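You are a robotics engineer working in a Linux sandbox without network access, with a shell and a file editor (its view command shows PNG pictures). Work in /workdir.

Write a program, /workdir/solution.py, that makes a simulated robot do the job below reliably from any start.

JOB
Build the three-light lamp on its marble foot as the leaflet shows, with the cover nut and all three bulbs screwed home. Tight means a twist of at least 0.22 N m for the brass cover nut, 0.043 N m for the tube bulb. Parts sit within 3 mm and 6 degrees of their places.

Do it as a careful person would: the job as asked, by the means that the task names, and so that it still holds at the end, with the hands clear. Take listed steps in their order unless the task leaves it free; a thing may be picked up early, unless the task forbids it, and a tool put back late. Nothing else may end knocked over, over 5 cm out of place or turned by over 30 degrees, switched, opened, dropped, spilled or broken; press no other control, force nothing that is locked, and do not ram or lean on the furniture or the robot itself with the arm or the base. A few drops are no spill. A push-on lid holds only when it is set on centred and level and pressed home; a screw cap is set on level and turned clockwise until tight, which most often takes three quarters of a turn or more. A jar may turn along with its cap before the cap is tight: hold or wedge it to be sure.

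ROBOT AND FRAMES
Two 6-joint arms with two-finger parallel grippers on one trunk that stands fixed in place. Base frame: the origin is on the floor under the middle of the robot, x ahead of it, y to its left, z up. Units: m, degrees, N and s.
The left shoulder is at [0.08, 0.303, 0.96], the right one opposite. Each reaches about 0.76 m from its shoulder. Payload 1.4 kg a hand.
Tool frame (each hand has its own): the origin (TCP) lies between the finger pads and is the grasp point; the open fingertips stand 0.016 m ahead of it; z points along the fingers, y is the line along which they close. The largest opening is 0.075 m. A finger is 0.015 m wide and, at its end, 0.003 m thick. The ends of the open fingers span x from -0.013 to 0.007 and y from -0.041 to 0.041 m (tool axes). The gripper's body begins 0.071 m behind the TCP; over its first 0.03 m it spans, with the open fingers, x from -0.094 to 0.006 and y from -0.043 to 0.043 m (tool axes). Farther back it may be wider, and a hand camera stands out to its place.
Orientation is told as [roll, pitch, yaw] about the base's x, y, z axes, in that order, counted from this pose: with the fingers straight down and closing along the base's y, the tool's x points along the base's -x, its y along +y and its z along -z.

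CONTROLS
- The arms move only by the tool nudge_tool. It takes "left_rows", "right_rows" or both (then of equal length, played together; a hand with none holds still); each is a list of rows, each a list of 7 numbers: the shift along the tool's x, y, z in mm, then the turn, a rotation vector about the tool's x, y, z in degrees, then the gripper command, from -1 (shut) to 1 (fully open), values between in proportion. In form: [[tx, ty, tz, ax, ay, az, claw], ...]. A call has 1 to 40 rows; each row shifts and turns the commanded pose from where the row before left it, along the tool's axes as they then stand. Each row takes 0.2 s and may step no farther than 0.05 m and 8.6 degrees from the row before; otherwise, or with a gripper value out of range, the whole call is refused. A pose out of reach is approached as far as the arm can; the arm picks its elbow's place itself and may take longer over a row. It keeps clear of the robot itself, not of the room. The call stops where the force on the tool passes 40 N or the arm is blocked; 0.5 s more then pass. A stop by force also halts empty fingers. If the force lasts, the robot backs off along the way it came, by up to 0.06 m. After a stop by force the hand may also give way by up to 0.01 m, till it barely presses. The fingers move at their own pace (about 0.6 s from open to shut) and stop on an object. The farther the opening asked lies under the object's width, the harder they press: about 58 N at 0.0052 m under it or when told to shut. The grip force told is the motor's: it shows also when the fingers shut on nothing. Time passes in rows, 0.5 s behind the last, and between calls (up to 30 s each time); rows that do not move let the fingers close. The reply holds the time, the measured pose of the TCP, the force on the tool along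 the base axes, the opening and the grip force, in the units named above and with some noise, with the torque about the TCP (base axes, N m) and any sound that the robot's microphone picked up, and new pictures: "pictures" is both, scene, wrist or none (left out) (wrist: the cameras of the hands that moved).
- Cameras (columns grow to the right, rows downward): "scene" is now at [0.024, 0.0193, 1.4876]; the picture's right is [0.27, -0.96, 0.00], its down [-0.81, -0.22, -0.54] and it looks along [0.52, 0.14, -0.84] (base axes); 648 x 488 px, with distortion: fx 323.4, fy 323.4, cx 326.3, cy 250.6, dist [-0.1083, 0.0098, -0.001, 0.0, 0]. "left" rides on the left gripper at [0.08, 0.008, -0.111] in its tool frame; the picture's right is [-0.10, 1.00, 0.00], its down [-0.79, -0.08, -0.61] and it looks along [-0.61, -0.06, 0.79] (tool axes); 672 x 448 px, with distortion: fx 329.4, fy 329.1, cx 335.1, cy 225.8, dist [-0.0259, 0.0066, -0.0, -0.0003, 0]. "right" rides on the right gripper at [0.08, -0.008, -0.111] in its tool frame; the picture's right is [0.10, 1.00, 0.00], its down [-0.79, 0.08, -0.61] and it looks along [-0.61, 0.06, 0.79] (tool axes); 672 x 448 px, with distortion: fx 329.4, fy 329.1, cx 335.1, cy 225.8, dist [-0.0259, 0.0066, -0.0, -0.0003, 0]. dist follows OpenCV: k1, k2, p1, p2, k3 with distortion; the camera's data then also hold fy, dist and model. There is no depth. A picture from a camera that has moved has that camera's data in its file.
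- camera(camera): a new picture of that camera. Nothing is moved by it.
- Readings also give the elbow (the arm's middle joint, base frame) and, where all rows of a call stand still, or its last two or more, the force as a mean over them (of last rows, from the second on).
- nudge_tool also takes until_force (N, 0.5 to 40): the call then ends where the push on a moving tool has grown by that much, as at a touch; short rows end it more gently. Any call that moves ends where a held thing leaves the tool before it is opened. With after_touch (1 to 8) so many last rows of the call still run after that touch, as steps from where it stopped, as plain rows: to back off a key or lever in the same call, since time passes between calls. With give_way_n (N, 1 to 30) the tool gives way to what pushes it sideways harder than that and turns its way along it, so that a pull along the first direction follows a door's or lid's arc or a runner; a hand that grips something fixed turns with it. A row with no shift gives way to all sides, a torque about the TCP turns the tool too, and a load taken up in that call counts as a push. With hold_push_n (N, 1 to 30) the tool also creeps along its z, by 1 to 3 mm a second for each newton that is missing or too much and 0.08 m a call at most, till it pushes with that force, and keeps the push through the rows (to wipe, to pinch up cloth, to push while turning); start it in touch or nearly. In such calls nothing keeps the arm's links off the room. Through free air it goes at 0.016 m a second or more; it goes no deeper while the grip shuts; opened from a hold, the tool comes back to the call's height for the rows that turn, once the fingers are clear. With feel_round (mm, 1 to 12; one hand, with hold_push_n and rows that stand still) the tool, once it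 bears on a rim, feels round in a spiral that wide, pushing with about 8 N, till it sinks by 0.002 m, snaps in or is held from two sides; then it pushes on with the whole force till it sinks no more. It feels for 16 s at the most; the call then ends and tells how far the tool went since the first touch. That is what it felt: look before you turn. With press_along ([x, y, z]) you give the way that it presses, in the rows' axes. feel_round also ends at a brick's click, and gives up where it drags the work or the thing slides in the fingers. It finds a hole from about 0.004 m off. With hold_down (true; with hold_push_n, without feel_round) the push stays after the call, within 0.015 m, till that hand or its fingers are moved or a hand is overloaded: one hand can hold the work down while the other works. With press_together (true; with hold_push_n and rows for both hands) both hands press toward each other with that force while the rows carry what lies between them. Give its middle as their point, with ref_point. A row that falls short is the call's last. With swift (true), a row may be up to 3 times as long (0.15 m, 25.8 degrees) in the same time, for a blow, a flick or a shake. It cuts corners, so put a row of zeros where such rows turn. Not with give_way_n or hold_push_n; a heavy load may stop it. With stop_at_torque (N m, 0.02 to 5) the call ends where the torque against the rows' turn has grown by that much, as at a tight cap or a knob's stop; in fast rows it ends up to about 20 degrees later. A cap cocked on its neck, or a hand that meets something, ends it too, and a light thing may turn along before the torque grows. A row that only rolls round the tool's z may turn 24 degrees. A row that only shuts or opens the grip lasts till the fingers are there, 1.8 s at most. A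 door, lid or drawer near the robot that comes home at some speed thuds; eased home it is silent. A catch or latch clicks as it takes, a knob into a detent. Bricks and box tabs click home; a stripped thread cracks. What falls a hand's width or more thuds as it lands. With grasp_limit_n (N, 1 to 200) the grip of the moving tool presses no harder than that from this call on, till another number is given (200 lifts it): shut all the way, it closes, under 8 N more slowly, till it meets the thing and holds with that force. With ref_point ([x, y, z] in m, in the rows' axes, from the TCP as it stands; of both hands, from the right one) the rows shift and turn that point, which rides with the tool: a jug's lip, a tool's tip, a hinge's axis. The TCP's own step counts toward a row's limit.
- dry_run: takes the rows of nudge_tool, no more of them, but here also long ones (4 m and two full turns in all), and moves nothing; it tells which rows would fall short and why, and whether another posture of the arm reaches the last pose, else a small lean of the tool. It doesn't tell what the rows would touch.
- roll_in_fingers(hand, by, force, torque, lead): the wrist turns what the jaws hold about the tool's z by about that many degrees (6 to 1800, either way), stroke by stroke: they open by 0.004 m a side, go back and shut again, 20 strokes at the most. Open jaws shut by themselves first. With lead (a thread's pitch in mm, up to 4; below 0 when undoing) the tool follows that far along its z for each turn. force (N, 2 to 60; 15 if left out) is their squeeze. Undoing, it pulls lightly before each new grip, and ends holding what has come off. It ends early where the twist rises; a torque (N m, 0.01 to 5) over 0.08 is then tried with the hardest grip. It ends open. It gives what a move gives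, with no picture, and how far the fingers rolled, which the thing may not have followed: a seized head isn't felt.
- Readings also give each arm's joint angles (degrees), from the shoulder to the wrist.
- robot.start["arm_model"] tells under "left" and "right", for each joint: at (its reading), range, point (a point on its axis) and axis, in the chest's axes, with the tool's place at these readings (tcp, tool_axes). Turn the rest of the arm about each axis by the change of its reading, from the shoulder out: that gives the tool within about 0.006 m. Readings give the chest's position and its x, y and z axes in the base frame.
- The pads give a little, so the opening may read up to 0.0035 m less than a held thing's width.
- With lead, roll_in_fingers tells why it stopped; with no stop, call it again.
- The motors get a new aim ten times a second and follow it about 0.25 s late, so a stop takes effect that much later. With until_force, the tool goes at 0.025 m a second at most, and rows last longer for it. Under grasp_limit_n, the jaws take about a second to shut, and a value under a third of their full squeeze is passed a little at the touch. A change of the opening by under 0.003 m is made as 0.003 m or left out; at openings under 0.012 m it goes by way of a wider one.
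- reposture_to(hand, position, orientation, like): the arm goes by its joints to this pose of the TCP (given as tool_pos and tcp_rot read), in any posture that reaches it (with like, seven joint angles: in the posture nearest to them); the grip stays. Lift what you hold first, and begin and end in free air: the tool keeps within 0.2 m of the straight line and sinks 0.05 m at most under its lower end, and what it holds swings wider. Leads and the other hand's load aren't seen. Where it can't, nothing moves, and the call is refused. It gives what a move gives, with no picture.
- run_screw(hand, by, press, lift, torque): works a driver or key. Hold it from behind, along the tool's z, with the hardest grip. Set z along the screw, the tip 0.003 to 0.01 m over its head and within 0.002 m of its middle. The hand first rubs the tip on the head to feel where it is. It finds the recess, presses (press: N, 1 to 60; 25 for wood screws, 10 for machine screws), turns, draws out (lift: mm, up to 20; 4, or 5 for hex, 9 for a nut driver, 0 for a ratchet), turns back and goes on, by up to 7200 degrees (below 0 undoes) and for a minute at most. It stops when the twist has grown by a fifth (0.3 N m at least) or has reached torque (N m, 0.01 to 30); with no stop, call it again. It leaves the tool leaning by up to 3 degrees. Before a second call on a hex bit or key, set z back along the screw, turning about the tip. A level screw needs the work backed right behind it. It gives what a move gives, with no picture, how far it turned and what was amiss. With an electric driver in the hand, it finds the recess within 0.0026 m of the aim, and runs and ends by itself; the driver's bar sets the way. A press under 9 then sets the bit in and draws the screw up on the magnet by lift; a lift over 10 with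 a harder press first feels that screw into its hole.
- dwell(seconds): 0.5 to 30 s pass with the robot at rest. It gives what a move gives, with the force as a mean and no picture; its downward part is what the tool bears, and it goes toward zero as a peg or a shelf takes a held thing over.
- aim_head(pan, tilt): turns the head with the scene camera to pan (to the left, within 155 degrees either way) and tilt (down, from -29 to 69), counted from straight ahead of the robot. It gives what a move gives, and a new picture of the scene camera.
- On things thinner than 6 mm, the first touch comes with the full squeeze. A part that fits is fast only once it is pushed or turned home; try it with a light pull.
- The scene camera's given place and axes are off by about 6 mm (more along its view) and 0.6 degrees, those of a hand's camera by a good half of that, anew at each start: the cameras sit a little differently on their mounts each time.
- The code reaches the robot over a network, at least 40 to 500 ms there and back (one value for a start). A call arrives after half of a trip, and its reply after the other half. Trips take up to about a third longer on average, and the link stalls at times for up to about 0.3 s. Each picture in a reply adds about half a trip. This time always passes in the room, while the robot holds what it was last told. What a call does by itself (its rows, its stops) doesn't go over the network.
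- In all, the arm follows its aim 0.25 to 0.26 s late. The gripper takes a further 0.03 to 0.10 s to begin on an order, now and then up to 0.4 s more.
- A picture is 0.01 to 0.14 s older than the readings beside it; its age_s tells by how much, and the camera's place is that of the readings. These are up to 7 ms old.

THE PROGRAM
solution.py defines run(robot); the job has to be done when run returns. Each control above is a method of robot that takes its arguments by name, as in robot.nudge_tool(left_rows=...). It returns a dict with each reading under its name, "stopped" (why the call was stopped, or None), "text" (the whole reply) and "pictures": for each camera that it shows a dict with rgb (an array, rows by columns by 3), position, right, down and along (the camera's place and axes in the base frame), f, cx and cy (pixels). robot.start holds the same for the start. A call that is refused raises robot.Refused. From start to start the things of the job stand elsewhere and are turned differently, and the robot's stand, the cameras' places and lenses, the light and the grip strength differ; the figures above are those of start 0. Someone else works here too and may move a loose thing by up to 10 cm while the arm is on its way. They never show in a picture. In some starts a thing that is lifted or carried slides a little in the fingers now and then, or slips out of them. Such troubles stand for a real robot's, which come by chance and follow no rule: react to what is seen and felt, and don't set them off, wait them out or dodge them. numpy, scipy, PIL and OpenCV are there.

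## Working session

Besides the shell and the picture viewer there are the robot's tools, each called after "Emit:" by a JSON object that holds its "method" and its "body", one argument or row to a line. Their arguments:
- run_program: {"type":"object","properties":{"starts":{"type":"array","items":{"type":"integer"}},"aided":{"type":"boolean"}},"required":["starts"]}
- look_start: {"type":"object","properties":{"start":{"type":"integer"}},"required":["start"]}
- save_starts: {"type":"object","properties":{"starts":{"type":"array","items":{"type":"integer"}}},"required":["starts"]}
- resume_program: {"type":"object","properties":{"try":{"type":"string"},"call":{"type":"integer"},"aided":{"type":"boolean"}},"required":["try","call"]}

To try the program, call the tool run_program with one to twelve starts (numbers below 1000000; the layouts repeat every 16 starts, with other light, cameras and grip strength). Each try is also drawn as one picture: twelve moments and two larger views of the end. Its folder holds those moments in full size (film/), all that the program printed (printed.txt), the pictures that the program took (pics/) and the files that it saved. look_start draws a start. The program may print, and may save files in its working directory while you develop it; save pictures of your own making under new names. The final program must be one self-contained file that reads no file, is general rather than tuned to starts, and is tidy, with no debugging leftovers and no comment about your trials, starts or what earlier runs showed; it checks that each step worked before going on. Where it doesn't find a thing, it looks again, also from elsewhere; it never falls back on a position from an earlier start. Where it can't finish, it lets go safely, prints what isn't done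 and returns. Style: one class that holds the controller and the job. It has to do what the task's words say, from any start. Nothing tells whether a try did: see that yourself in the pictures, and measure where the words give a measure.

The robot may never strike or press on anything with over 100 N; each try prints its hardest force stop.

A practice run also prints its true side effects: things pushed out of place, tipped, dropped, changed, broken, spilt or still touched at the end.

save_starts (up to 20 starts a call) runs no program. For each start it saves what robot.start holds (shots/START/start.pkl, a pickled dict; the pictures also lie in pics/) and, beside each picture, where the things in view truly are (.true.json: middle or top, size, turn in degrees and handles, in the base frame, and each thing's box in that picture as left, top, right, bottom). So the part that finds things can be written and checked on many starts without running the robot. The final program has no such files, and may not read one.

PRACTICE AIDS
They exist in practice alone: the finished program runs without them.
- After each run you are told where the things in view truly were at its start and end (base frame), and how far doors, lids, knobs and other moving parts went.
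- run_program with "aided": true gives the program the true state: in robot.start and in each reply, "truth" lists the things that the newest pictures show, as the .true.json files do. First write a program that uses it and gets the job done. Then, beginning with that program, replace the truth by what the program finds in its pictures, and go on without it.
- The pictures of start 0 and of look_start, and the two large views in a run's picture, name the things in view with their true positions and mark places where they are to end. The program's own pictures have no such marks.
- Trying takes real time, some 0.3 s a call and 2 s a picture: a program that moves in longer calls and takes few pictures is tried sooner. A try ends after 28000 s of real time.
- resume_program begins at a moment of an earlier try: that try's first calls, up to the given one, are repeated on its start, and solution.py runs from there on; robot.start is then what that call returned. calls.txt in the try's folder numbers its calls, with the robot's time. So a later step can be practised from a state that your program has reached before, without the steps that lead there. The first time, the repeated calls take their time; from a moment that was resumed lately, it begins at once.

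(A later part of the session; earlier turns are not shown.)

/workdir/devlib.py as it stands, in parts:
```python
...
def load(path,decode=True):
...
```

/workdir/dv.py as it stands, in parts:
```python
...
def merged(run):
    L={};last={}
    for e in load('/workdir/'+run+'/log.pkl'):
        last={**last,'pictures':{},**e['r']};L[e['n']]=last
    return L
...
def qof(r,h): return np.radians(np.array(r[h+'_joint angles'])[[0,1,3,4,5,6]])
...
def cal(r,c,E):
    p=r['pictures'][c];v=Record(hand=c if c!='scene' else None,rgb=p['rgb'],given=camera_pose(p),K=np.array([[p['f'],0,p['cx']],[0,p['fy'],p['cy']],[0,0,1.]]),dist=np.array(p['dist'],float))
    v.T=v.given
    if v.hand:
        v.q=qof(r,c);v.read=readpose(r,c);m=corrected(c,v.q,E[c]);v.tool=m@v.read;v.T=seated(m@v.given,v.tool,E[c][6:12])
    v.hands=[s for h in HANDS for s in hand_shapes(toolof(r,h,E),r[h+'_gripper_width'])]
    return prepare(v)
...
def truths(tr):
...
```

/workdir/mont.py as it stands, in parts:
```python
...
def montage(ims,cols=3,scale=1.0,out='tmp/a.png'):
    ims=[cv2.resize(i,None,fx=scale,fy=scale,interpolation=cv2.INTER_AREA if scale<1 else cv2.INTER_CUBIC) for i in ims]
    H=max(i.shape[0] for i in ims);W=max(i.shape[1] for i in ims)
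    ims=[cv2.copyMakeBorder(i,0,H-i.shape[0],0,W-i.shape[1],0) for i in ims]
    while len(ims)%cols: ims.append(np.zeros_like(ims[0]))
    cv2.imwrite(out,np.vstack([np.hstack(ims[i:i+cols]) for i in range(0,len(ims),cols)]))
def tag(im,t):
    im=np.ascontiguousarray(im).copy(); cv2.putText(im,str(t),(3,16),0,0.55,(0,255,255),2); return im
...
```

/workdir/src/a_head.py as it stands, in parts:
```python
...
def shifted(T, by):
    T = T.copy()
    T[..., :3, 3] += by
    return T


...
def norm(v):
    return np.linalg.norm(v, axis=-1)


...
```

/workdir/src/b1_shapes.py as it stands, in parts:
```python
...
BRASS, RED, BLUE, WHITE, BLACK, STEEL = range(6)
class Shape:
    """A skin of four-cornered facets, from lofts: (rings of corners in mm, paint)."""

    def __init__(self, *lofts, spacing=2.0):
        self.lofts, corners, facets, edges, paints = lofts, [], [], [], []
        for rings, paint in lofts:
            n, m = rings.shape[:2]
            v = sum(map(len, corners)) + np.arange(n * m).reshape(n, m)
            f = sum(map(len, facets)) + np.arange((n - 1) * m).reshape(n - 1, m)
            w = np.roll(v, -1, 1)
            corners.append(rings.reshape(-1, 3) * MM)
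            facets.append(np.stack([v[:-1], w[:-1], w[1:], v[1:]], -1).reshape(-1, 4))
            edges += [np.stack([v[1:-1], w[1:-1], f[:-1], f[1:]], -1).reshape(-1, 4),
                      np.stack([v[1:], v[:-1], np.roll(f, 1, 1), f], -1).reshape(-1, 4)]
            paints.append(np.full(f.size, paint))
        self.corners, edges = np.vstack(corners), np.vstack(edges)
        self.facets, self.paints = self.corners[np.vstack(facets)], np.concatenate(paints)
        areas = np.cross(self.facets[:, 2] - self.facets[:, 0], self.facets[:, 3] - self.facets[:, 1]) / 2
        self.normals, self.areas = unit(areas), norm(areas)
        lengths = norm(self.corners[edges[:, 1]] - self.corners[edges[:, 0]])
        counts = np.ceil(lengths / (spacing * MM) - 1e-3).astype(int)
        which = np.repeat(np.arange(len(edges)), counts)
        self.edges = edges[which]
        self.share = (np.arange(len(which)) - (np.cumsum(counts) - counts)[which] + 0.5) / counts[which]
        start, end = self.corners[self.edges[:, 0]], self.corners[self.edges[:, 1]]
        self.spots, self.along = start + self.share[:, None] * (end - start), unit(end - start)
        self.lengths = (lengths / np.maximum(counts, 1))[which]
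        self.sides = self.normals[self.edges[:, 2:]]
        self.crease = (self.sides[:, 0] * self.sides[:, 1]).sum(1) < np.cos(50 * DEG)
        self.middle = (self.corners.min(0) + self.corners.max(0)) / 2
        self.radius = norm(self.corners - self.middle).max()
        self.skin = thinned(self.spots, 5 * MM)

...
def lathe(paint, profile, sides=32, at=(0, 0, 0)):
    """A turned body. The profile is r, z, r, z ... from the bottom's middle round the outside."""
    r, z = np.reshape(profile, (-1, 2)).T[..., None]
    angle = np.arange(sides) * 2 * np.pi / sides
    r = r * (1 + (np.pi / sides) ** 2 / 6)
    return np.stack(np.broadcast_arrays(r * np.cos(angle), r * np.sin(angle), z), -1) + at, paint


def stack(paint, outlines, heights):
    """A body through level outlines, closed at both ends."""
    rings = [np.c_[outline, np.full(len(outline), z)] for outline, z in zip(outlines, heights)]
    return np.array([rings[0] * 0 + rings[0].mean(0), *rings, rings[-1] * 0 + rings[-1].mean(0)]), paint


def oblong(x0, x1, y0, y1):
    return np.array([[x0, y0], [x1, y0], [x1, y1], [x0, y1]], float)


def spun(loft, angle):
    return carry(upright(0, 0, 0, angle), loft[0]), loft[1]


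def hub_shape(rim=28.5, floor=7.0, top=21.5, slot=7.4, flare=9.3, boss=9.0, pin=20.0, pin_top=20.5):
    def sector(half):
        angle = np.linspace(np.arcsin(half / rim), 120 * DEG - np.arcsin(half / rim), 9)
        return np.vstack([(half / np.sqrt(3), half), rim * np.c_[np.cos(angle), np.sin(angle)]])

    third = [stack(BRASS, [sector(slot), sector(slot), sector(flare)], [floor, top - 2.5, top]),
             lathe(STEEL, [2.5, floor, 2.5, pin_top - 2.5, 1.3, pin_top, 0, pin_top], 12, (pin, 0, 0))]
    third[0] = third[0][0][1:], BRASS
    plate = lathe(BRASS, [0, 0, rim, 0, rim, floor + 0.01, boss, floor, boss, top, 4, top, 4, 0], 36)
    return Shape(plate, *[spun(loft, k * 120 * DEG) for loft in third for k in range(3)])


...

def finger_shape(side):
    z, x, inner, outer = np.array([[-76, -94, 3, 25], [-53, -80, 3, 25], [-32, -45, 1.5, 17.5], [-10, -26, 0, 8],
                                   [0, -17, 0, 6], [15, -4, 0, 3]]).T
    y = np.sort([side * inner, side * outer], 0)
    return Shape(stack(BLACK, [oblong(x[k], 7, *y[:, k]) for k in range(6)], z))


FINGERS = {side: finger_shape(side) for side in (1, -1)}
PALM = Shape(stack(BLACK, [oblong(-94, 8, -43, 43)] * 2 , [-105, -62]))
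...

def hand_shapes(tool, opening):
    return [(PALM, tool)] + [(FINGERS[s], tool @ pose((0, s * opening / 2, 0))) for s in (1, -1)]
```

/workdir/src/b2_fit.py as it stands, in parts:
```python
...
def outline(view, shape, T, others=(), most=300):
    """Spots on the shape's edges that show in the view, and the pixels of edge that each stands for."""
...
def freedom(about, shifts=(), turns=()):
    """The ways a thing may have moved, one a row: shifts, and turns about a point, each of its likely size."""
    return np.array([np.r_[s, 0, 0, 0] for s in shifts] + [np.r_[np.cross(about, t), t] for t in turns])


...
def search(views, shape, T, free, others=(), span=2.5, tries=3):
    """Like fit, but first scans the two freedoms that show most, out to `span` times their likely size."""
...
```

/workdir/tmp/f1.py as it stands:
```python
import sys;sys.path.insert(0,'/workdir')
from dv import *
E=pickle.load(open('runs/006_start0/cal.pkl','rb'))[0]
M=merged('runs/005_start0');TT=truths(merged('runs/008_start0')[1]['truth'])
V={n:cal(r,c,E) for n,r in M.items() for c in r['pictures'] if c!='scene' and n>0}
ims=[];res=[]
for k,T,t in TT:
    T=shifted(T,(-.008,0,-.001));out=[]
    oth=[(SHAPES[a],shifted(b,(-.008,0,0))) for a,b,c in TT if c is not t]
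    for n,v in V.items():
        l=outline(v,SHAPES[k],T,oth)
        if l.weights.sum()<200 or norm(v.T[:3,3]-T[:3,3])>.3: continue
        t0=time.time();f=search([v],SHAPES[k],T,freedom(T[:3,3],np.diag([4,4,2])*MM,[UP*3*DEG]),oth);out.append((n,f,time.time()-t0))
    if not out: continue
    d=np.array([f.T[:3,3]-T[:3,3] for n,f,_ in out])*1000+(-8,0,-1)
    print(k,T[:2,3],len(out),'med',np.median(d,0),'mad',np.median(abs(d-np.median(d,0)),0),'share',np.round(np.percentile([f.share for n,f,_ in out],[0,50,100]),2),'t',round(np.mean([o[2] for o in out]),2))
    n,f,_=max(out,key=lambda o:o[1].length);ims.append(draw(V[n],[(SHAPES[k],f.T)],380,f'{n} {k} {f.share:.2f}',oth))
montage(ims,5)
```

View /workdir/tmp/b.png

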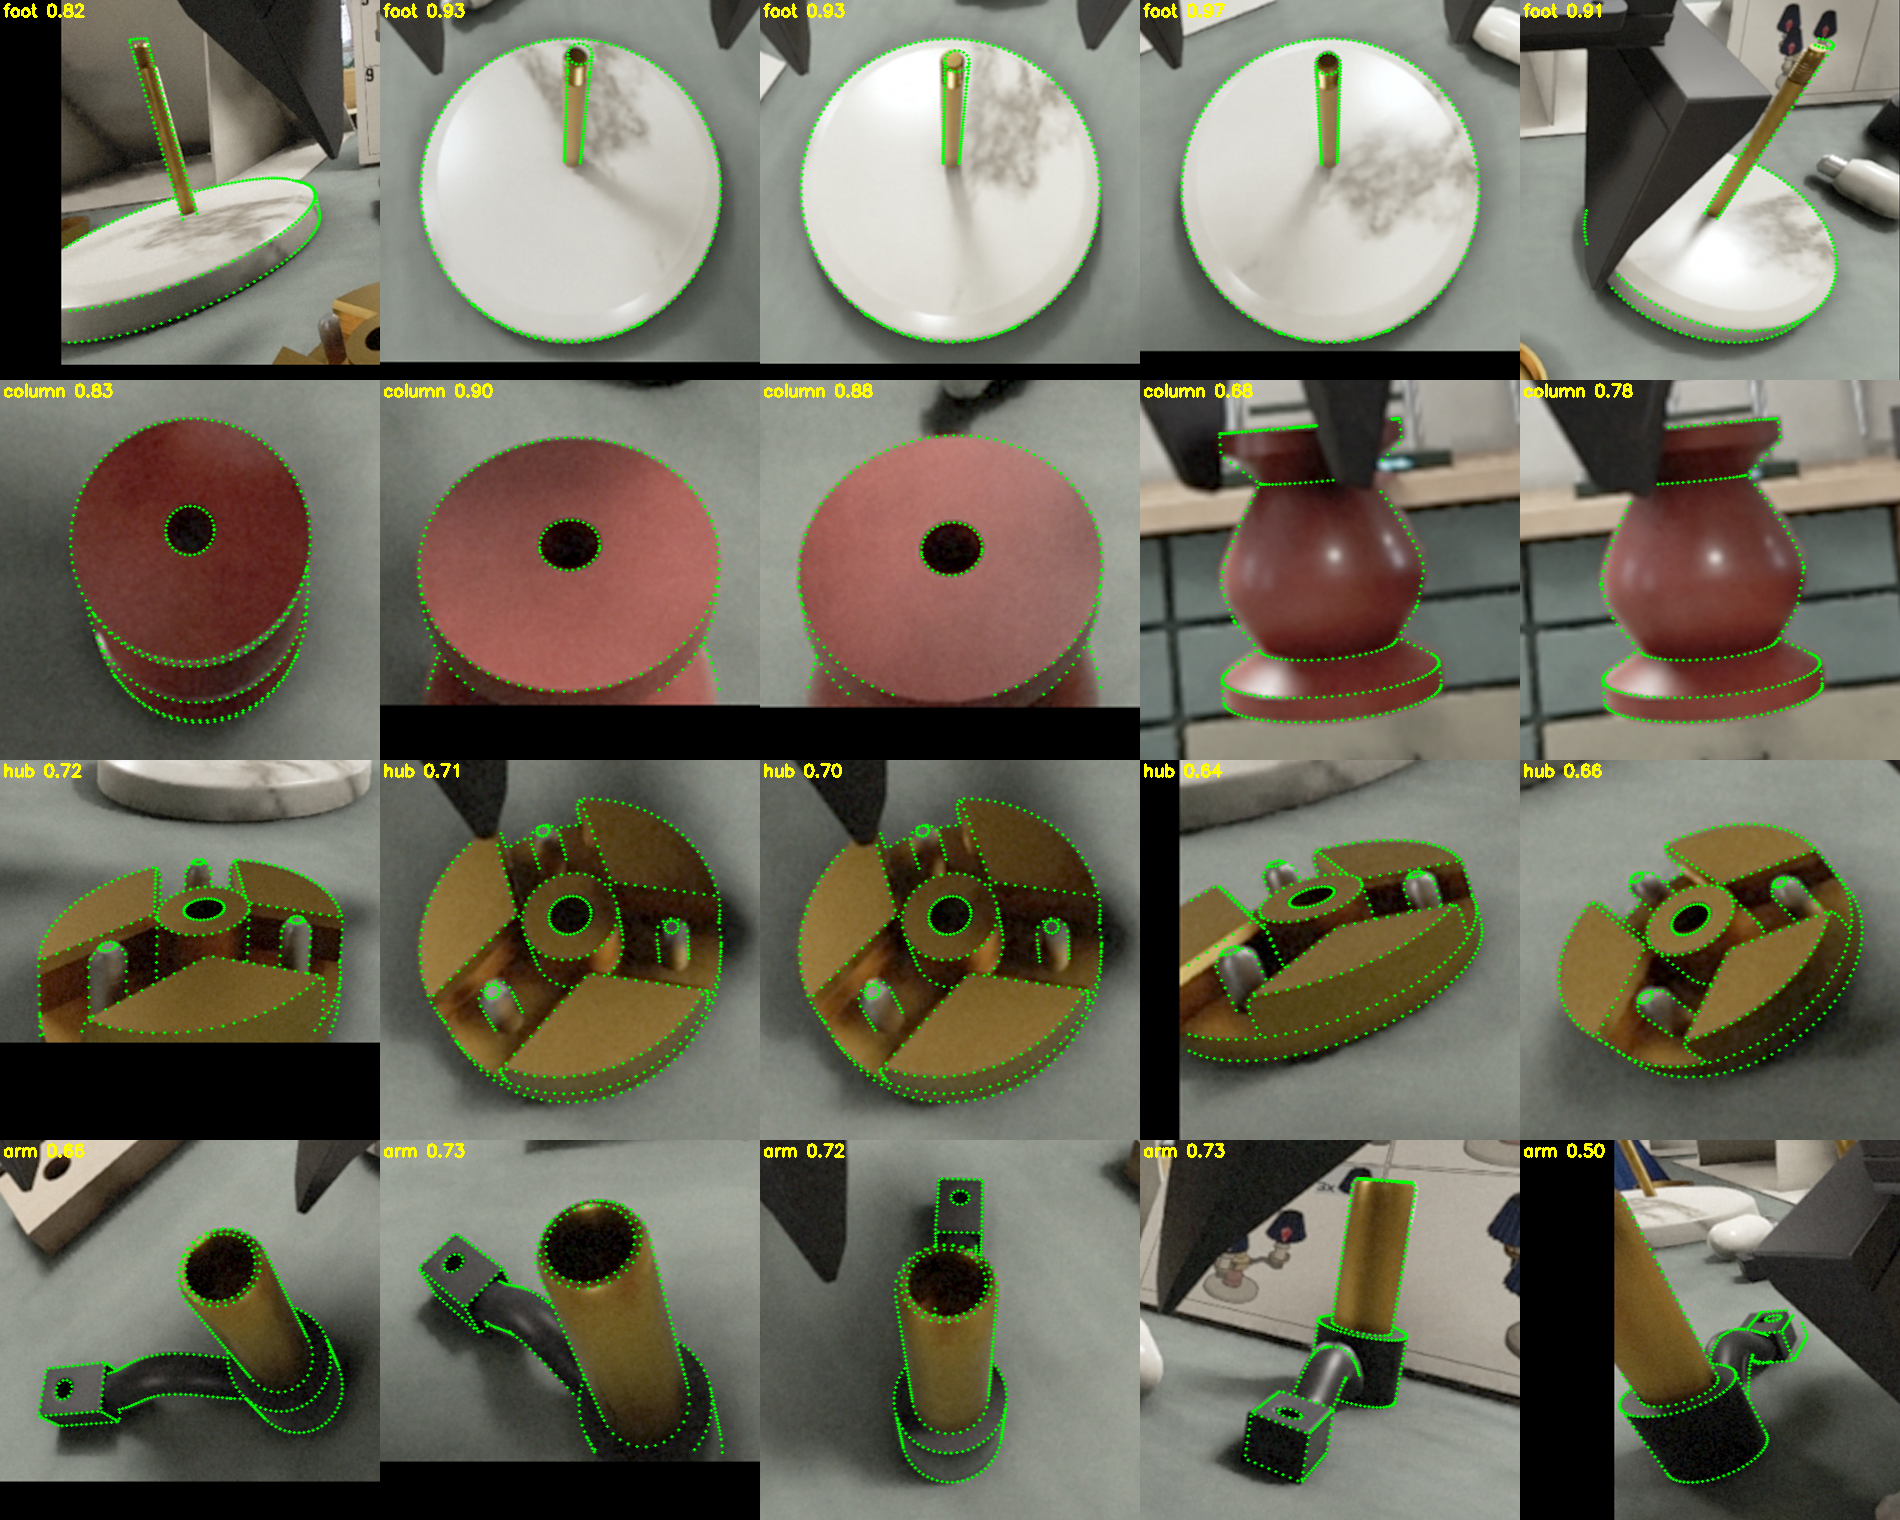

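View /workdir/tmp/a.png

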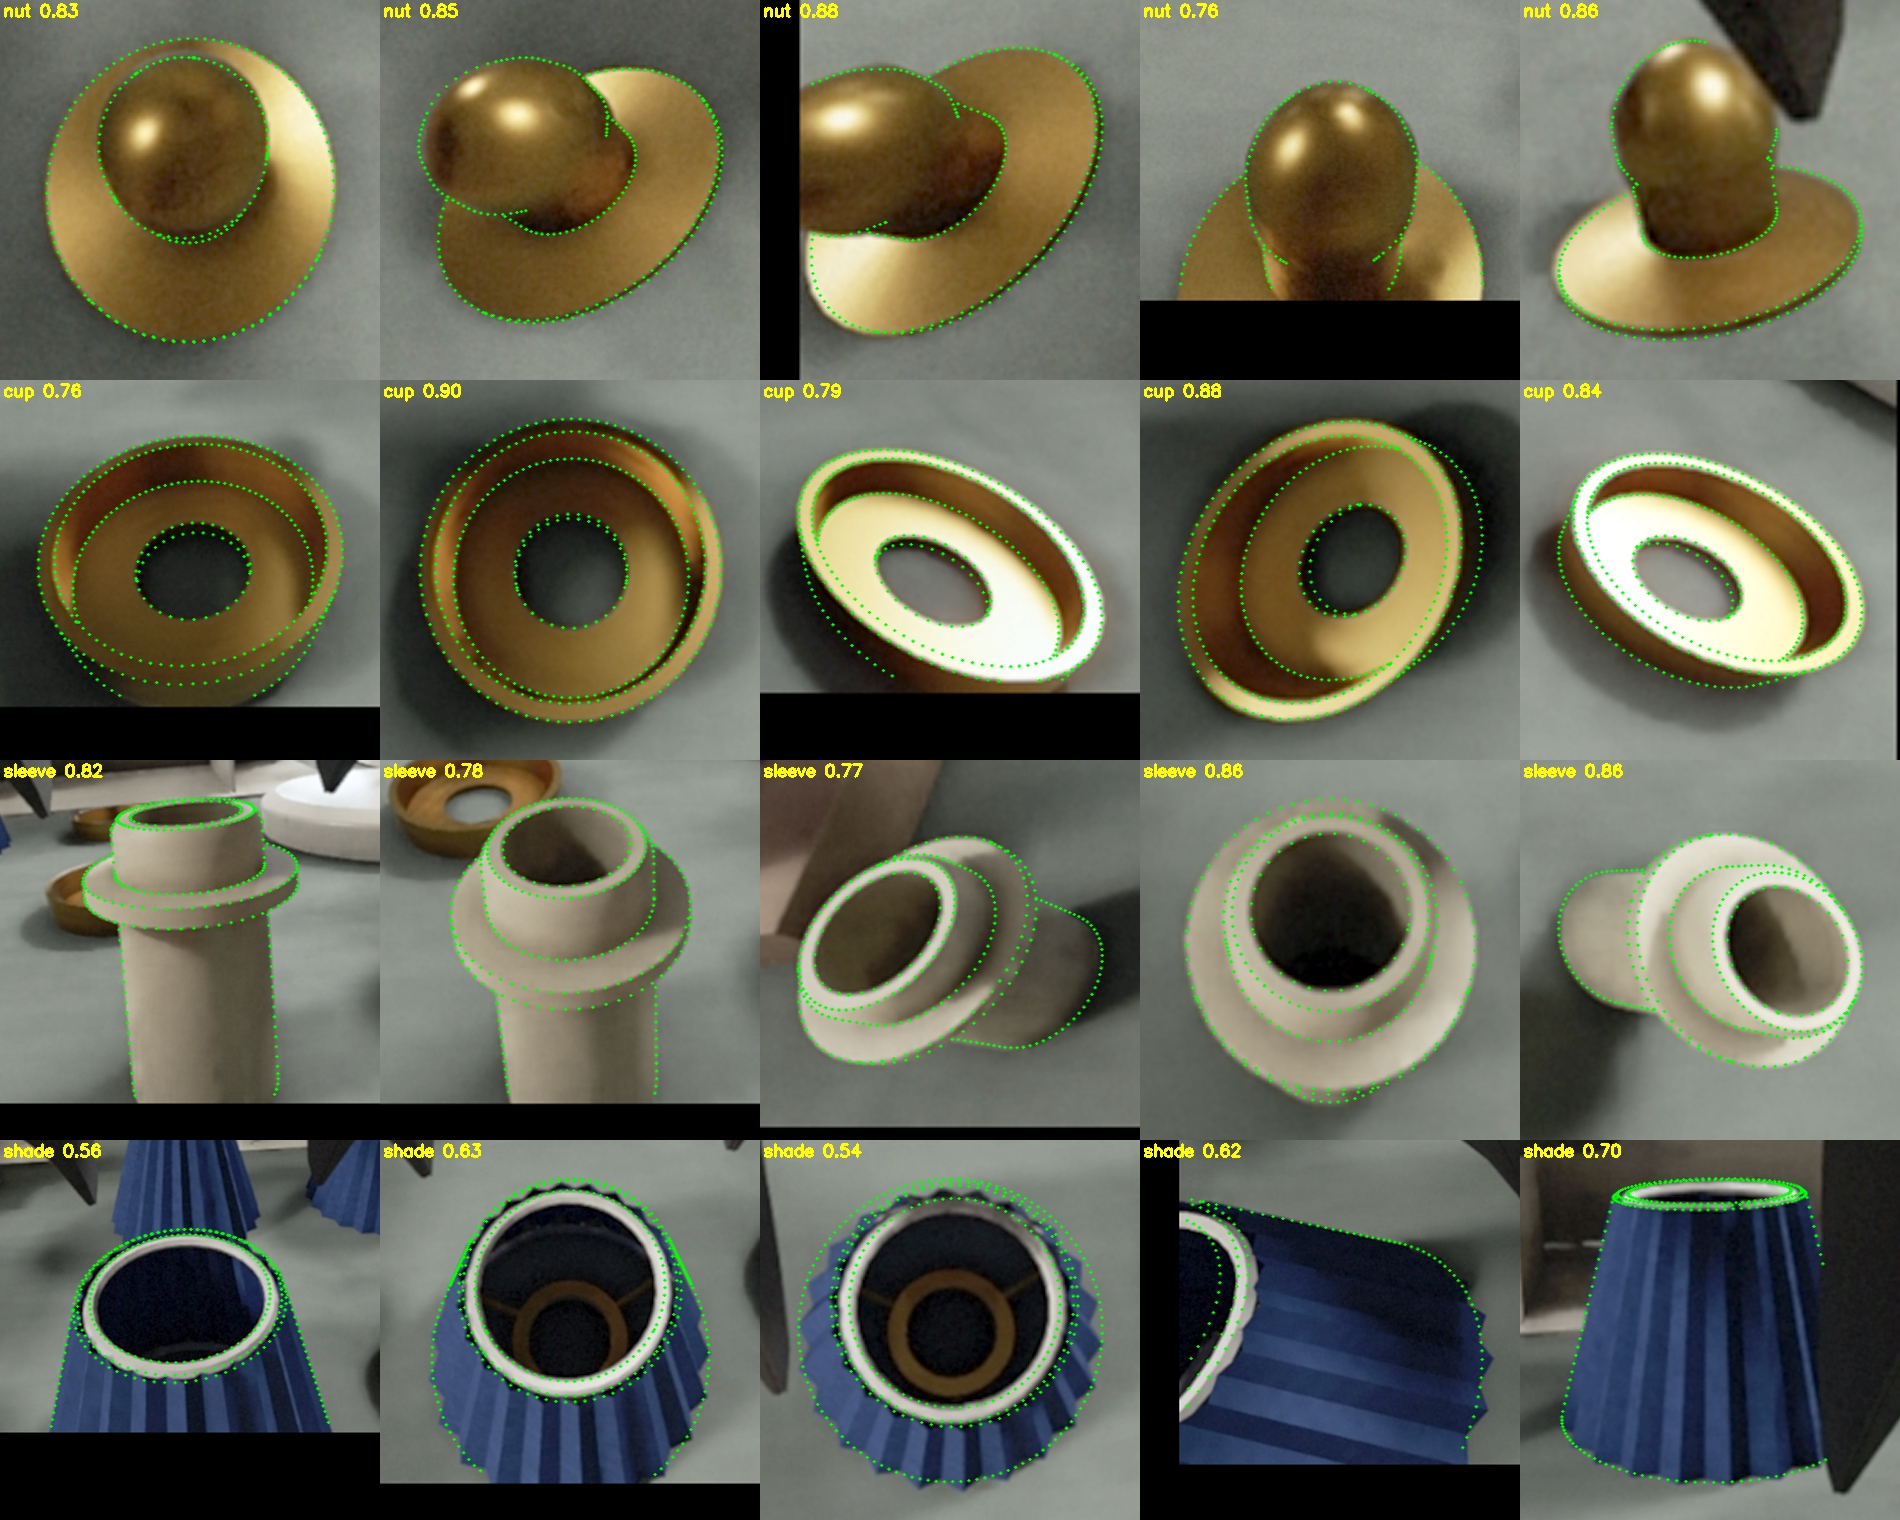

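```bash
cd /workdir && python - <<'E'
s=open('src/b1_shapes.py').read()
a=s.index('def hub_shape');b=s.index('def finger_shape')
s=s[:a]+'''def hub_shape(rim=29.0, floor=6.5, top=17.2, slot=8.2, flare=9.7, boss=9.0, boss_top=20.2, pin_top=21.3):
    def sector(half):
        angle = np.linspace(np.arcsin(half / rim), 120 * DEG - np.arcsin(half / rim), 9)
        return np.vstack([(half / np.sqrt(3), half), rim * np.c_[np.cos(angle), np.sin(angle)]])

    third = [(stack(BRASS, [sector(slot), sector(slot), sector(flare)], [floor, top - 2.5, top])[0][1:], BRASS),
             lathe(STEEL, [2.9, floor, 2.9, pin_top - 2.5, 1.3, pin_top, 0, pin_top], 12, (PIN / MM, 0, 0))]
    plate = lathe(BRASS, [0, 0, rim, 0, rim, floor, boss, floor, boss, boss_top, 4, boss_top, 4, 0], 36)
    return Shape(plate, *[spun(loft, k * 120 * DEG) for loft in third for k in range(3)],
                 blank=lambda x, y, z: (abs(z - floor) < 0.1) & (np.cos(3 * np.arctan2(y, x)) < 0.6))


def arm_shape(base=14.4, seat=25.0, tube=9.65, inner=-83.3, outer=-60.2, half=7.55, high=13.9, neck=5.8):
    x, z = np.linspace(outer, 1 - base, 11), 7 + 12.2 * np.sin(np.linspace(0, np.pi, 11)) ** 1.5
    slope = np.arctan(np.gradient(z, x))[:, None]
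    c, s = neck * np.cos(np.arange(12) * 30 * DEG), neck * np.sin(np.arange(12) * 30 * DEG)
    bow = np.stack(np.broadcast_arrays(x[:, None] - s * np.sin(slope), c, z[:, None] + s * np.cos(slope)), -1)
    return Shape(lathe(BLACK, [0, 0, base, 0, base, seat, tube, seat, tube, seat + 0.1]),
                 lathe(BRASS, [tube, seat, tube, 78.5, tube - 1.2, 80, 7.45, 80, 7.45, 60]),
                 stack(BLACK, [oblong(inner, outer, -half, half)] * 2, [0, high]), (bow, BLACK),
                 lathe(BLACK, [3.1, high, 3.1, high + 0.1, 0, high + 0.1], 12, (-EYE / MM, 0, 0)))


'''+s[b:]
a=s.index('FINGERS = {');b=s.index('def hand_shapes')
s=s[:a]+'''PIN, EYE = 19.8 * MM, 74.9 * MM        # hub's middle to a pin; an arm's tube to its eye
FINGERS = {side: finger_shape(side) for side in (1, -1)}
PALM = Shape(stack(BLACK, [oblong(-94, 8, -43, 43)] * 2, [-105, -62]))
SHAPES = {
    "foot": Shape(lathe(WHITE, [0, 0, 68, 0, 68, 13.7, 61.5, 18, 0, 18], 48),
                  lathe(BRASS, [3.6, 18, 3.6, 115.5, 2.4, 118, 0, 118], 16), spacing=3),
    "column": Shape(lathe(RED, [0, 0, 24, 0, 24, 4.7, 15.2, 9.9, 20.5, 17, 22.8, 25, 21.4, 30, 17.3, 38, 12.4, 46.1,
                                20.6, 53, 20.6, 58, 4.2, 58, 4.2, 40])),
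    "hub": hub_shape(),
    "arm": arm_shape(),
    "nut": Shape(lathe(BRASS, [0, 0, 27, 0, 27, 2.1, 12, 6.3, 12, 19.1, 13.85, 22.8, 13.95, 28.8, 12.3, 34, 9.1, 38.2,
                               4.8, 41, 0, 41.9])),
    "cup": Shape(lathe(BRASS, [12.5, 0, 23, 0, 25.5, 10.6, 22.9, 10.6, 20.9, 2.6, 10.1, 2.6, 12.5, 0])),
    "sleeve": Shape(lathe(WHITE, [0, 0, 13.45, 0, 13.45, 37, 18.95, 37, 18.95, 40, 13.4, 40, 13.4, 48.2, 12.2, 50,
                                  9.9, 50, 9.9, 20])),
    "bulb": Shape(lathe(STEEL, [0, 0, 4.5, 0, 7, 3, 7, 15, 0, 15], 24),
                  lathe(WHITE, [0, 15, 9, 15, 12, 22, 12, 45, 9.5, 52, 4.5, 56, 0, 56.5], 24)),
    "shade": Shape(lathe(BLUE, [46.5, 0, 48, 0, 27.8, 69, 26.7, 69.6], 40),
                   lathe(WHITE, [26.7, 69.6, 26.7, 69.7, 23.7, 69.7, 23.7, 60], 40), spacing=3),
}


'''+s[b:]
s=s.replace('def __init__(self, *lofts, spacing=2.0):','def __init__(self, *lofts, spacing=2.0, blank=lambda x, y, z: False):')
s=s.replace('''        self.crease = (self.sides[:, 0] * self.sides[:, 1]).sum(1) < np.cos(50 * DEG)
''','''        self.crease = (((self.sides[:, 0] * self.sides[:, 1]).sum(1) < np.cos(50 * DEG))
                       & ~np.asarray(blank(*self.spots.T / MM)))
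''')
open('src/b1_shapes.py','w').write(s)
E
python tmp/f1.py | cut -c1-150
python - <<'E'
import sys;sys.path.insert(0,'/workdir')
from dv import *
L=merged('runs/006_start0')
for n in list(L)[1:46:2]:
    r=L[n]
    for c in r['pictures']:
        if c!='scene': print(n,c,r[c+'_tool_pos'],r[c+'_tcp_rot'],np.round(qof(r,c)/DEG))
for s in range(16):
    st=pickle.load(open(f'/workdir/shots/{s}/start.pkl','rb'));print(s,st['left_tool_pos'],st['left_tcp_rot'],st['right_tool_pos'],st['right_tcp_rot'],st['head pan, tilt'],st['chest position'])
E
```

```text
foot [0.45 0.22] 11 med [-10.33   1.94  -2.  ] mad [0.88 0.44 0.88] share [0.77 0.86 0.95] t 0.02
column [ 0.31 -0.22] 5 med [-11.71   1.45  -1.04] mad [0.38 0.69 0.46] share [0.78 0.88 0.92] t 0.02
hub [0.35 0.09] 9 med [-10.99   2.36  -2.21] mad [0.78 0.76 0.18] share [0.68 0.72 0.76] t 0.03
arm [ 0.38 -0.13] 12 med [-11.65   2.17  -2.88] mad [0.74 0.95 0.39] share [0.45 0.68 0.79] t 0.02
cup [0.33 0.5 ] 10 med [-9.92  2.42 -1.64] mad [0.3  1.27 0.72] share [0.76 0.88 0.9 ] t 0.02
sleeve [0.28 0.33] 5 med [-9.13  2.78 -1.29] mad [0.23 0.62 0.33] share [0.77 0.8  0.86] t 0.03
shade [0.31 0.6 ] 5 med [-8.25  2.78 -1.4 ] mad [0.92 0.4  0.46] share [0.6  0.68 0.76] t 0.04
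arm [0.53 0.03] 4 med [-9.3   3.02 -4.05] mad [2.47 1.   2.19] share [0.58 0.63 0.72] t 0.03
cup [0.37 0.35] 9 med [-9.52  2.19 -2.81] mad [0.7  0.69 0.58] share [0.53 0.85 0.92] t 0.02
sleeve [0.31 0.73] 3 med [-8.48  2.01 -0.42] mad [0.41 0.63 0.  ] share [0.68 0.75 0.76] t 0.02
shade [0.46 0.6 ] 3 med [-10.12   3.12  -2.72] mad [0.54 0.17 0.53] share [0.74 0.78 0.79] t 0.02
arm [0.22 0.09] 2 med [-6.76  4.63 -0.33] mad [0.03 0.35 0.06] share [0.75 0.77 0.79] t 0.02
cup [0.49 0.36] 3 med [-10.48   2.18  -4.73] mad [0.21 1.1  0.23] share [0.81 0.86 0.91] t 0.02
sleeve [0.32 0.24] 9 med [-9.23  2.55 -1.31] mad [0.21 0.47 0.36] share [0.69 0.8  0.88] t 0.02
shade [0.47 0.47] 3 med [-9.26  0.14 -4.1 ] mad [1.29 3.27 0.19] share [0.7  0.78 0.78] t 0.03
nut [ 0.3  -0.05] 5 med [-12.04   2.11  -1.95] mad [0.31 0.65 0.2 ] share [0.76 0.84 0.88] t 0.02
3 right [0.3297, -0.2497, 0.9497] [0.1, -9.9, -0.1] [ 10.   1. 109.  60.  92.  10.]
5 right [0.2667, -0.2247, 0.9481] [0.8, -20.5, 1.1] [ 21. -21. 128.  53.  96.  19.]
7 right [0.2916, -0.2284, 0.9525] [-2.3, -12.1, 15.0] [ 19.  -8. 117.  59.  93.   4.]
9 right [0.3376, -0.2767, 0.951] [-4.7, 1.5, -4.2] [ 6. 13. 97. 72. 94. 10.]
11 right [0.31, -0.1851, 0.9149] [-9.9, -12.1, 12.2] [ 30.   4. 115.  52. 103.  18.]
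13 right [0.3235, -0.1315, 0.9178] [-7.9, -19.8, 55.2] [ 36.   0. 119.  39.  91. -18.]
15 right [0.3408, -0.3005, 0.9172] [-6.9, -2.2, 74.8] [  9.   0. 119.  54.  91. -66.]
17 right [0.3473, -0.3771, 0.9539] [-3.3, -27.0, 50.6] [-21.  -2. 113.  57.  66. -68.]
19 right [0.3515, -0.3692, 0.9029] [-4.8, -30.0, 15.1] [-15.  -8. 132.  27.  80. -27.]
21 right [0.428, -0.3789, 0.9166] [-3.3, -22.0, 42.8] [-14.  16. 101.  48.  74. -54.]
23 right [0.4005, -0.2953, 0.9264] [-3.7, 1.4, 37.4] [  6.  23.  89.  67.  94. -31.]
25 right [0.3689, -0.2664, 0.9123] [-3.1, -5.2, 39.5] [ 10.  13. 105.  56.  90. -29.]
27 right [0.3736, -0.3054, 0.9267] [-5.0, -32.1, 77.9] [-10.   4. 113.  56.  58. -85.]
29 right [0.3215, -0.229, 0.9248] [-5.6, -32.6, 68.8] [  7. -14. 131.  40.  65. -55.]
31 right [0.401, -0.2144, 0.9159] [-7.0, -32.1, 85.2] [  7.   8. 112.  45.  60. -72.]
33 right [0.4602, -0.1952, 0.9218] [-9.9, -29.5, 81.6] [ 10.  18.  99.  43.  66. -64.]
35 right [0.307, -0.2196, 0.9461] [-3.4, -13.9, 72.7] [ 20.  -7. 118.  58.  81. -52.]
37 right [0.3224, -0.2281, 0.9446] [-5.7, -19.1, 62.2] [ 16.  -9. 121.  51.  80. -44.]
39 right [0.2819, -0.2937, 0.9518] [-6.7, -2.7, 5.9] [  6.  -4. 114.  67.  97.   1.]
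41 right [0.3528, -0.3764, 0.9982] [-3.1, -4.9, -42.9] [-16.  13.  86.  79.  95.  27.]
43 right [0.3222, -0.2505, 0.9558] [-6.3, -5.9, -47.7] [  8.   6. 103.  73.  98.  56.]
45 right [0.2819, -0.221, 0.9408] [-7.9, -22.7, -48.6] [ 26.  -4. 116.  69. 114.  77.]
0 [0.2581, 0.3385, 0.9636] [0.0, 0.1, 0.1] [0.3149, -0.3481, 0.9584] [-0.7, 0.3, 0.0] [15.4, 57.5] [0.0, 0.0001, 0.96]
1 [0.3504, 0.1771, 0.9613] [0.2, 0.9, 0.0] [0.2658, -0.0579, 0.9627] [0.1, 0.2, 0.2] [12.4, 65.5] [-0.0, -0.0001, 0.96]
2 [0.2051, 0.5119, 1.0228] [0.7, 0.2, 0.2] [0.2988, -0.3981, 0.9592] [-0.7, 0.3, 0.0] [9.6, 67.7] [-0.0001, -0.0001, 0.9602]
3 [0.3601, 0.2772, 0.9631] [0.1, -0.5, 0.0] [0.2985, -0.4008, 0.9619] [-0.6, 0.1, -0.1] [9.6, 64.7] [-0.0003, -0.0001, 0.96]
4 [0.3569, 0.2177, 0.9632] [-0.3, 0.1, 0.1] [0.2829, -0.43, 0.9611] [-0.7, -0.1, -0.1] [5.5, 60.3] [-0.0001, 0.0001, 0.9599]
5 [0.2851, 0.2743, 0.9925] [0.2, -0.1, 0.1] [0.3138, -0.3594, 0.959] [-0.5, 0.1, -0.1] [15.1, 58.3] [-0.0001, 0.0001, 0.96]
6 [0.2786, 0.2798, 1.0252] [0.1, 0.1, 0.0] [0.3112, -0.3665, 0.9576] [-0.6, 0.0, -0.2] [15.4, 56.7] [0.0001, -0.0001, 0.9601]
7 [0.3492, 0.2559, 0.9628] [-0.1, 1.0, 0.1] [0.2899, -0.4197, 0.9613] [-0.7, 0.0, -0.1] [11.6, 65.6] [-0.0, -0.0, 0.9599]
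8 [0.3176, 0.2315, 0.9643] [0.1, 0.7, 0.1] [0.2672, -0.0574, 0.9846] [0.0, -0.1, 0.1] [4.4, 57.1] [0.0001, 0.0002, 0.9599]
9 [0.3608, 0.2419, 0.9625] [-0.6, 0.4, -0.1] [0.295, -0.411, 1.0082] [-0.6, -0.1, 0.0] [9.3, 61.7] [-0.0001, -0.0001, 0.96]
10 [0.3049, 0.2494, 0.9639] [-0.2, 0.3, 0.1] [0.2726, -0.0182, 0.9629] [-0.1, -0.1, 0.1] [12.9, 62.7] [0.0, 0.0001, 0.96]
11 [0.3433, 0.1908, 0.9628] [-0.3, 0.6, 0.0] [0.2705, -0.4497, 0.9955] [-0.8, -0.2, -0.1] [-2.6, 59.7] [-0.0, -0.0, 0.9599]
12 [0.3451, 0.1903, 0.9632] [-0.3, 0.3, 0.1] [0.2749, -0.4407, 0.9614] [-0.5, 0.1, 0.1] [7.8, 51.6] [-0.0, 0.0001, 0.96]
13 [0.3425, 0.1948, 0.9627] [0.1, 0.4, 0.0] [0.2845, -0.4274, 0.9617] [-0.8, 0.0, -0.1] [5.6, 54.3] [0.0, -0.0, 0.9601]
14 [0.2795, 0.1831, 1.0083] [0.3, 0.0, 0.0] [0.2622, -0.0771, 1.0029] [0.0, -0.1, 0.1] [10.5, 63.0] [-0.0, 0.0, 0.9599]
15 [0.3333, 0.2113, 0.9639] [-0.2, 0.0, 0.1] [0.3065, -0.1318, 1.011] [0.3, 0.0, 0.1] [6.7, 61.0] [-0.0002, -0.0001, 0.9599]
```

```bash
cd /workdir && python - <<'E'
import cv2,pickle,numpy as np
from mont import montage,tag
ims=[]
for s in range(16):
    st=pickle.load(open(f'/workdir/shots/{s}/start.pkl','rb'));ims.append(tag(st['pictures']['scene']['rgb'][60:420,20:630,::-1],s))
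montage(ims,4,.8,'tmp/b.png')
E
```

```text
(no output)
```

View /workdir/tmp/b.png

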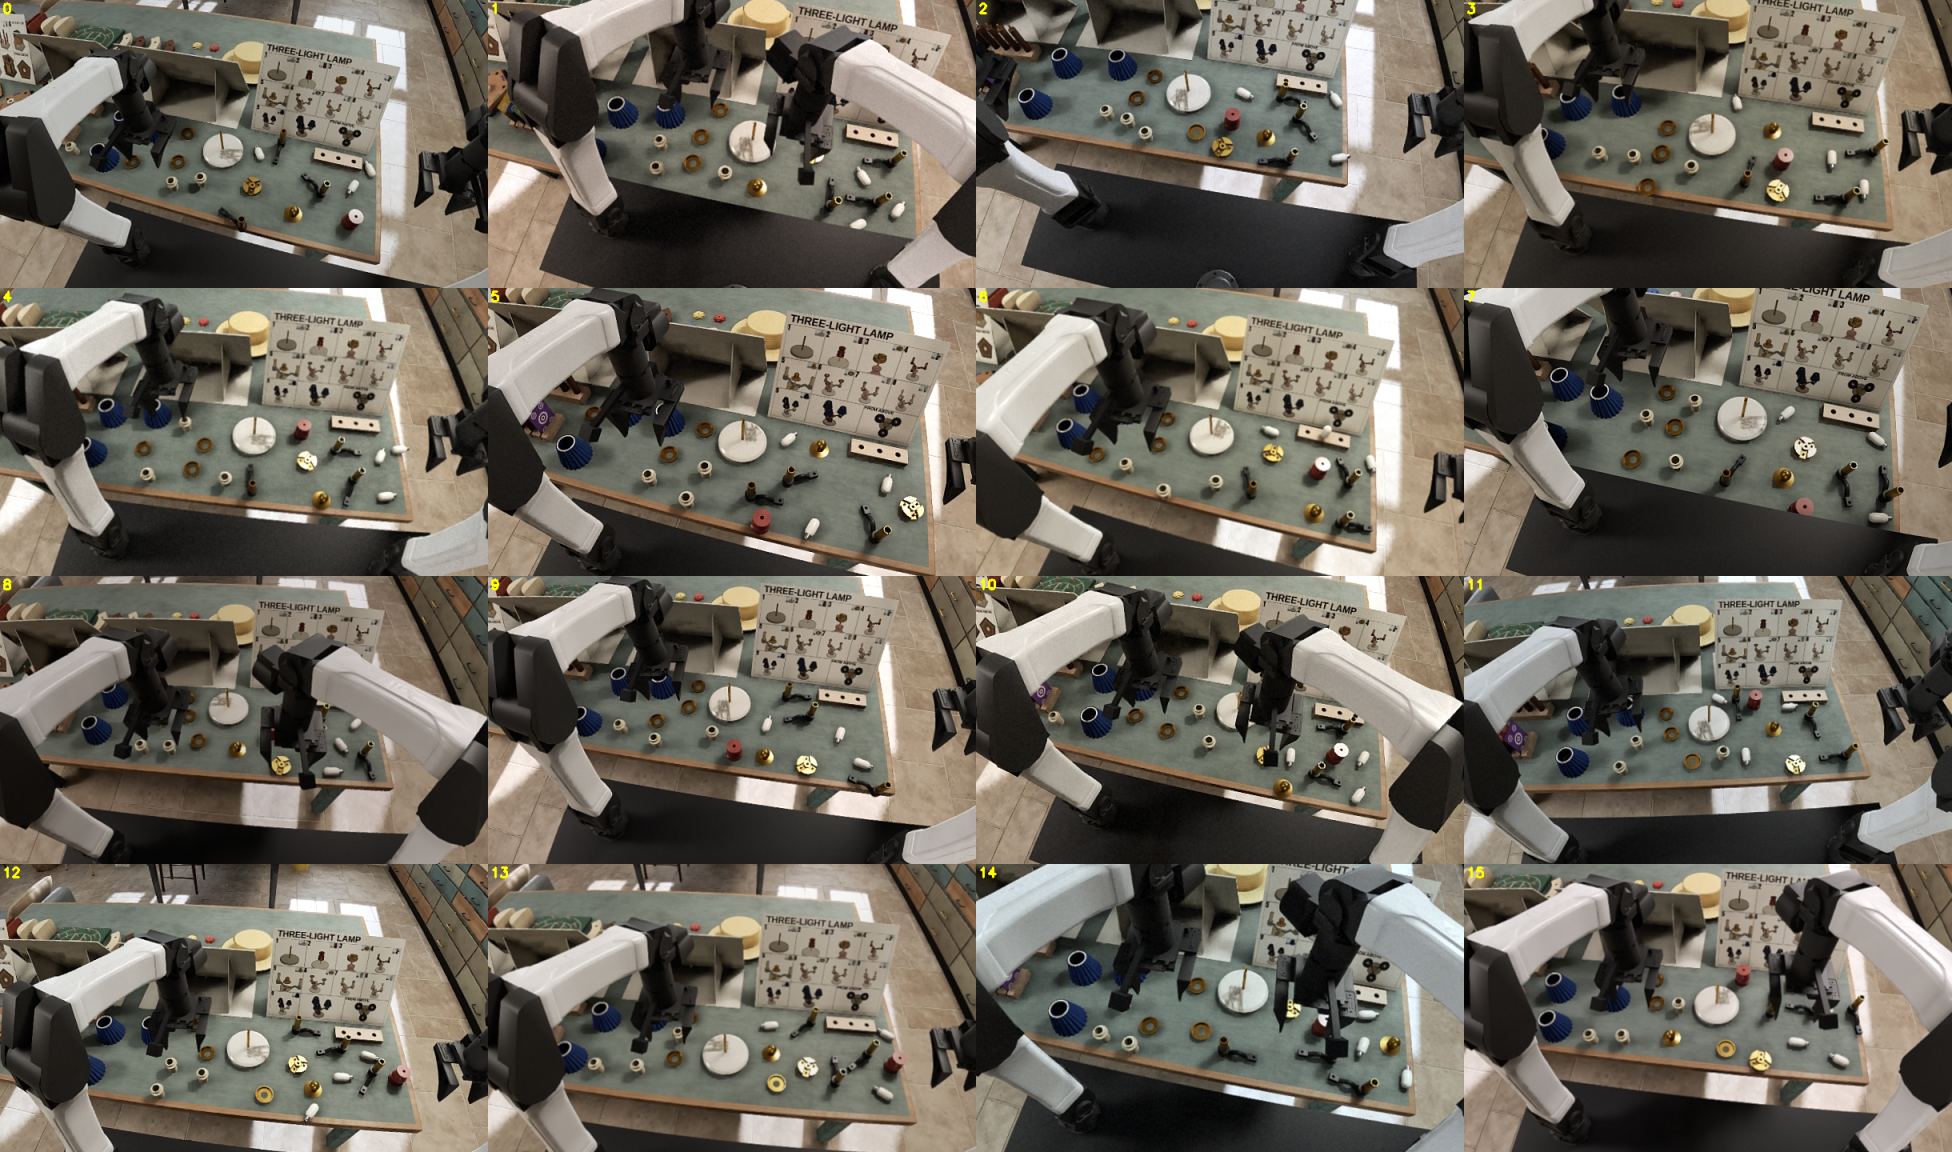

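```bash
cd /workdir && cat > tmp/f2.py <<'E'
import sys;sys.path.insert(0,'/workdir')
from dv import *
for s in (0,3):
    E,X=pickle.load(open(f'runs/006_start{s}/cal.pkl','rb'));M=merged(f'runs/006_start{s}')
    sc=np.r_[[1/DEG]*6,[1000]*3,[1/DEG]*3,1]
    for h in HANDS: print(h,E[h]*sc)
    m=(abs(X[:,2]-.74)<.008)&(X[:,0]<1.2)&(X[:,1]>-.25)&(X[:,1]<.9);P=X[m];w=np.ones(len(P))
    A=np.c_[np.ones(len(P)),P[:,0]-.4,P[:,1]]
    for i in range(20):
        c=np.linalg.lstsq(A*w[:,None],P[:,2]*w,rcond=None)[0];w=1/(1+((A@c-P[:,2])/.0015)**2)
    print(len(P),(w>.5).sum(),c*1000,np.percentile(P[w>.5,0],[5,50,95]))
    m=(abs(X[:,2])<.03);print('floor',m.sum(),np.median(X[m,2]))
    TT=truths(M[0]['truth'] if 'truth' in M[0] else json.load(open(f'shots/{s}/pics/000_scene.true.json'))) if 0 else None
    import json
    J=json.load(open(glob.glob(f'shots/{s}/pics/*scene.true.json')[0]));J=J if isinstance(J,list) else J[[k for k in J if isinstance(J[k],list)][0]]
    TT=truths(J)
    V=[cal(r,c,E) for n,r in M.items() for c in r['pictures'] if c!='scene' and n>0 and n%2]
    off=np.zeros(3)
    for k,T,t in TT:
        o=''
        for h in HANDS:
            oth=[(SHAPES[a],shifted(b,off)) for a,b,c in TT if c is not t]
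            vs=[v for v in V if v.hand==h and norm(v.T[:3,3]-T[:3,3])<.42 and outline(v,SHAPES[k],T,oth).weights.sum()>100][:12]
            if len(vs)<3: o+=' '*36;continue
            f=search(vs,SHAPES[k],shifted(T,off),freedom(T[:3,3],np.diag([6,6,3])*MM,[UP*3*DEG]),oth);d=f.T[:3,3]-T[:3,3]
            if k=='foot': off=d
            o+=f' {h[0]} {len(vs):2d} {f.share:.2f} {np.round(d*1000,1)}'.ljust(36)
        print(k.ljust(7),T[:2,3],o)
E
python tmp/f2.py
```

```text
left [ 0.39  0.15  0.07  1.45  1.59  0.72 -1.2  -0.61  0.46  0.14 -0.01 -0.03  0.06]
right [-0.69  0.22  0.45  1.23 -2.03 -0.05 -2.93 -0.38  0.29 -0.45 -0.01  0.06  0.12]
108 29 [740.99  -7.98  -6.13] [0.26 0.44 0.57]
floor 0 nan
foot    [0.46 0.22]  l 12 0.89 [-9.9  1.9 -3.6]                                             
column  [ 0.32 -0.22]                                      r 12 0.75 [-10.6   2.   -3.2]      
hub     [0.36 0.09]  l 10 0.67 [-10.4   2.1  -2.2]                                          
arm     [ 0.39 -0.13]  l  4 0.69 [-9.4 -0.7 -5.8]          r 12 0.65 [-10.    3.1  -4.8]      
cup     [0.34 0.5 ]  l  3 0.87 [-9.5  3.8 -3.5]                                             
sleeve  [0.29 0.33]  l  6 0.78 [-8.9  2.8 -1.4]                                             
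shade   [0.32 0.6 ]                                                                         
arm     [0.54 0.03]  l 11 0.61 [-11.8   4.1  -3. ]                                          
cup     [0.38 0.35]  l  8 0.84 [-9.9  2.2 -2.3]                                             
sleeve  [0.32 0.73]                                                                         
shade   [0.47 0.6 ]                                                                         
arm     [0.22 0.09]  l  5 0.70 [-9.5  2.7 -1.1]                                             
cup     [0.5  0.36]  l  6 0.83 [-11.    1.   -3.5]                                          
sleeve  [0.33 0.24]  l  9 0.79 [-9.5  2.3 -1.6]                                             
shade   [0.48 0.47]  l  3 0.72 [-7.1  3.2 -7.5]                                             
nut     [ 0.3  -0.05]  l  6 0.80 [-10.6   1.6  -4.1]       r 12 0.80 [-12.    1.7  -1.7]      
left [-2.19  0.27 -0.01  5.16 -0.2  -1.03 -0.45 -0.01 -1.8  -0.12 -0.05 -0.09 -0.01]
right [ 1.61 -0.37  0.66 -0.99 -1.59 -2.29  2.46 -4.63 -4.52  0.29 -0.11  0.07  0.04]
102 39 [742.12 -18.33  -5.07] [0.26 0.42 0.54]
floor 0 nan
foot    [0.42 0.06]  l 12 0.59 [-12.8   9.1  -3.5]                                          
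column  [ 0.37 -0.15]                                      r 12 0.79 [-7.9 11.9 -2. ]         
hub     [ 0.28 -0.14]                                      r 12 0.71 [-8.3  8.9 -0.5]         
arm     [ 0.29 -0.33]                                      r 12 0.47 [-0.7  9.2 -2.7]         
cup     [0.34 0.19]  l 10 0.78 [-21.6   8.7  -1.6]                                          
sleeve  [0.3 0.1]  l  9 0.73 [-17.    8.3   0.5]                                          
shade   [0.31 0.53]  l  3 0.64 [-31.3  12.9  -3.2]                                          
arm     [ 0.29 -0.05]  l  7 0.70 [-10.9   6.7  -1.1]       r 12 0.68 [-10.3   9.1  -0.6]      
cup     [0.24 0.2 ]  l 10 0.78 [-21.5   6.6   2.3]                                          
sleeve  [0.3  0.36]  l  5 0.62 [-25.4   7.4  -3.6]                                          
shade   [0.45 0.5 ]  l  3 0.63 [-29.   16.4  -4. ]                                          
arm     [ 0.44 -0.42]                                      r 10 0.66 [ 1.  14.7 -1.9]         
cup     [0.43 0.19]  l 12 0.80 [-20.6  11.7  -2.8]                                          
sleeve  [0.31 0.26]  l  9 0.75 [-22.4   9.2   1.2]                                          
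shade   [0.49 0.34]  l  9 0.67 [-23.9  16.4  -4.1]                                          
nut     [ 0.47 -0.12]                                      r 12 0.80 [-9.9 15.2 -3.2]         
numpy/_core/fromnumeric.py:3860: RuntimeWarning: Mean of empty slice.
  return _methods._mean(a, axis=axis, dtype=dtype,
numpy/_core/_methods.py:144: RuntimeWarning: invalid value encountered in scalar divide
  ret = ret.dtype.type(ret / rcount)
```

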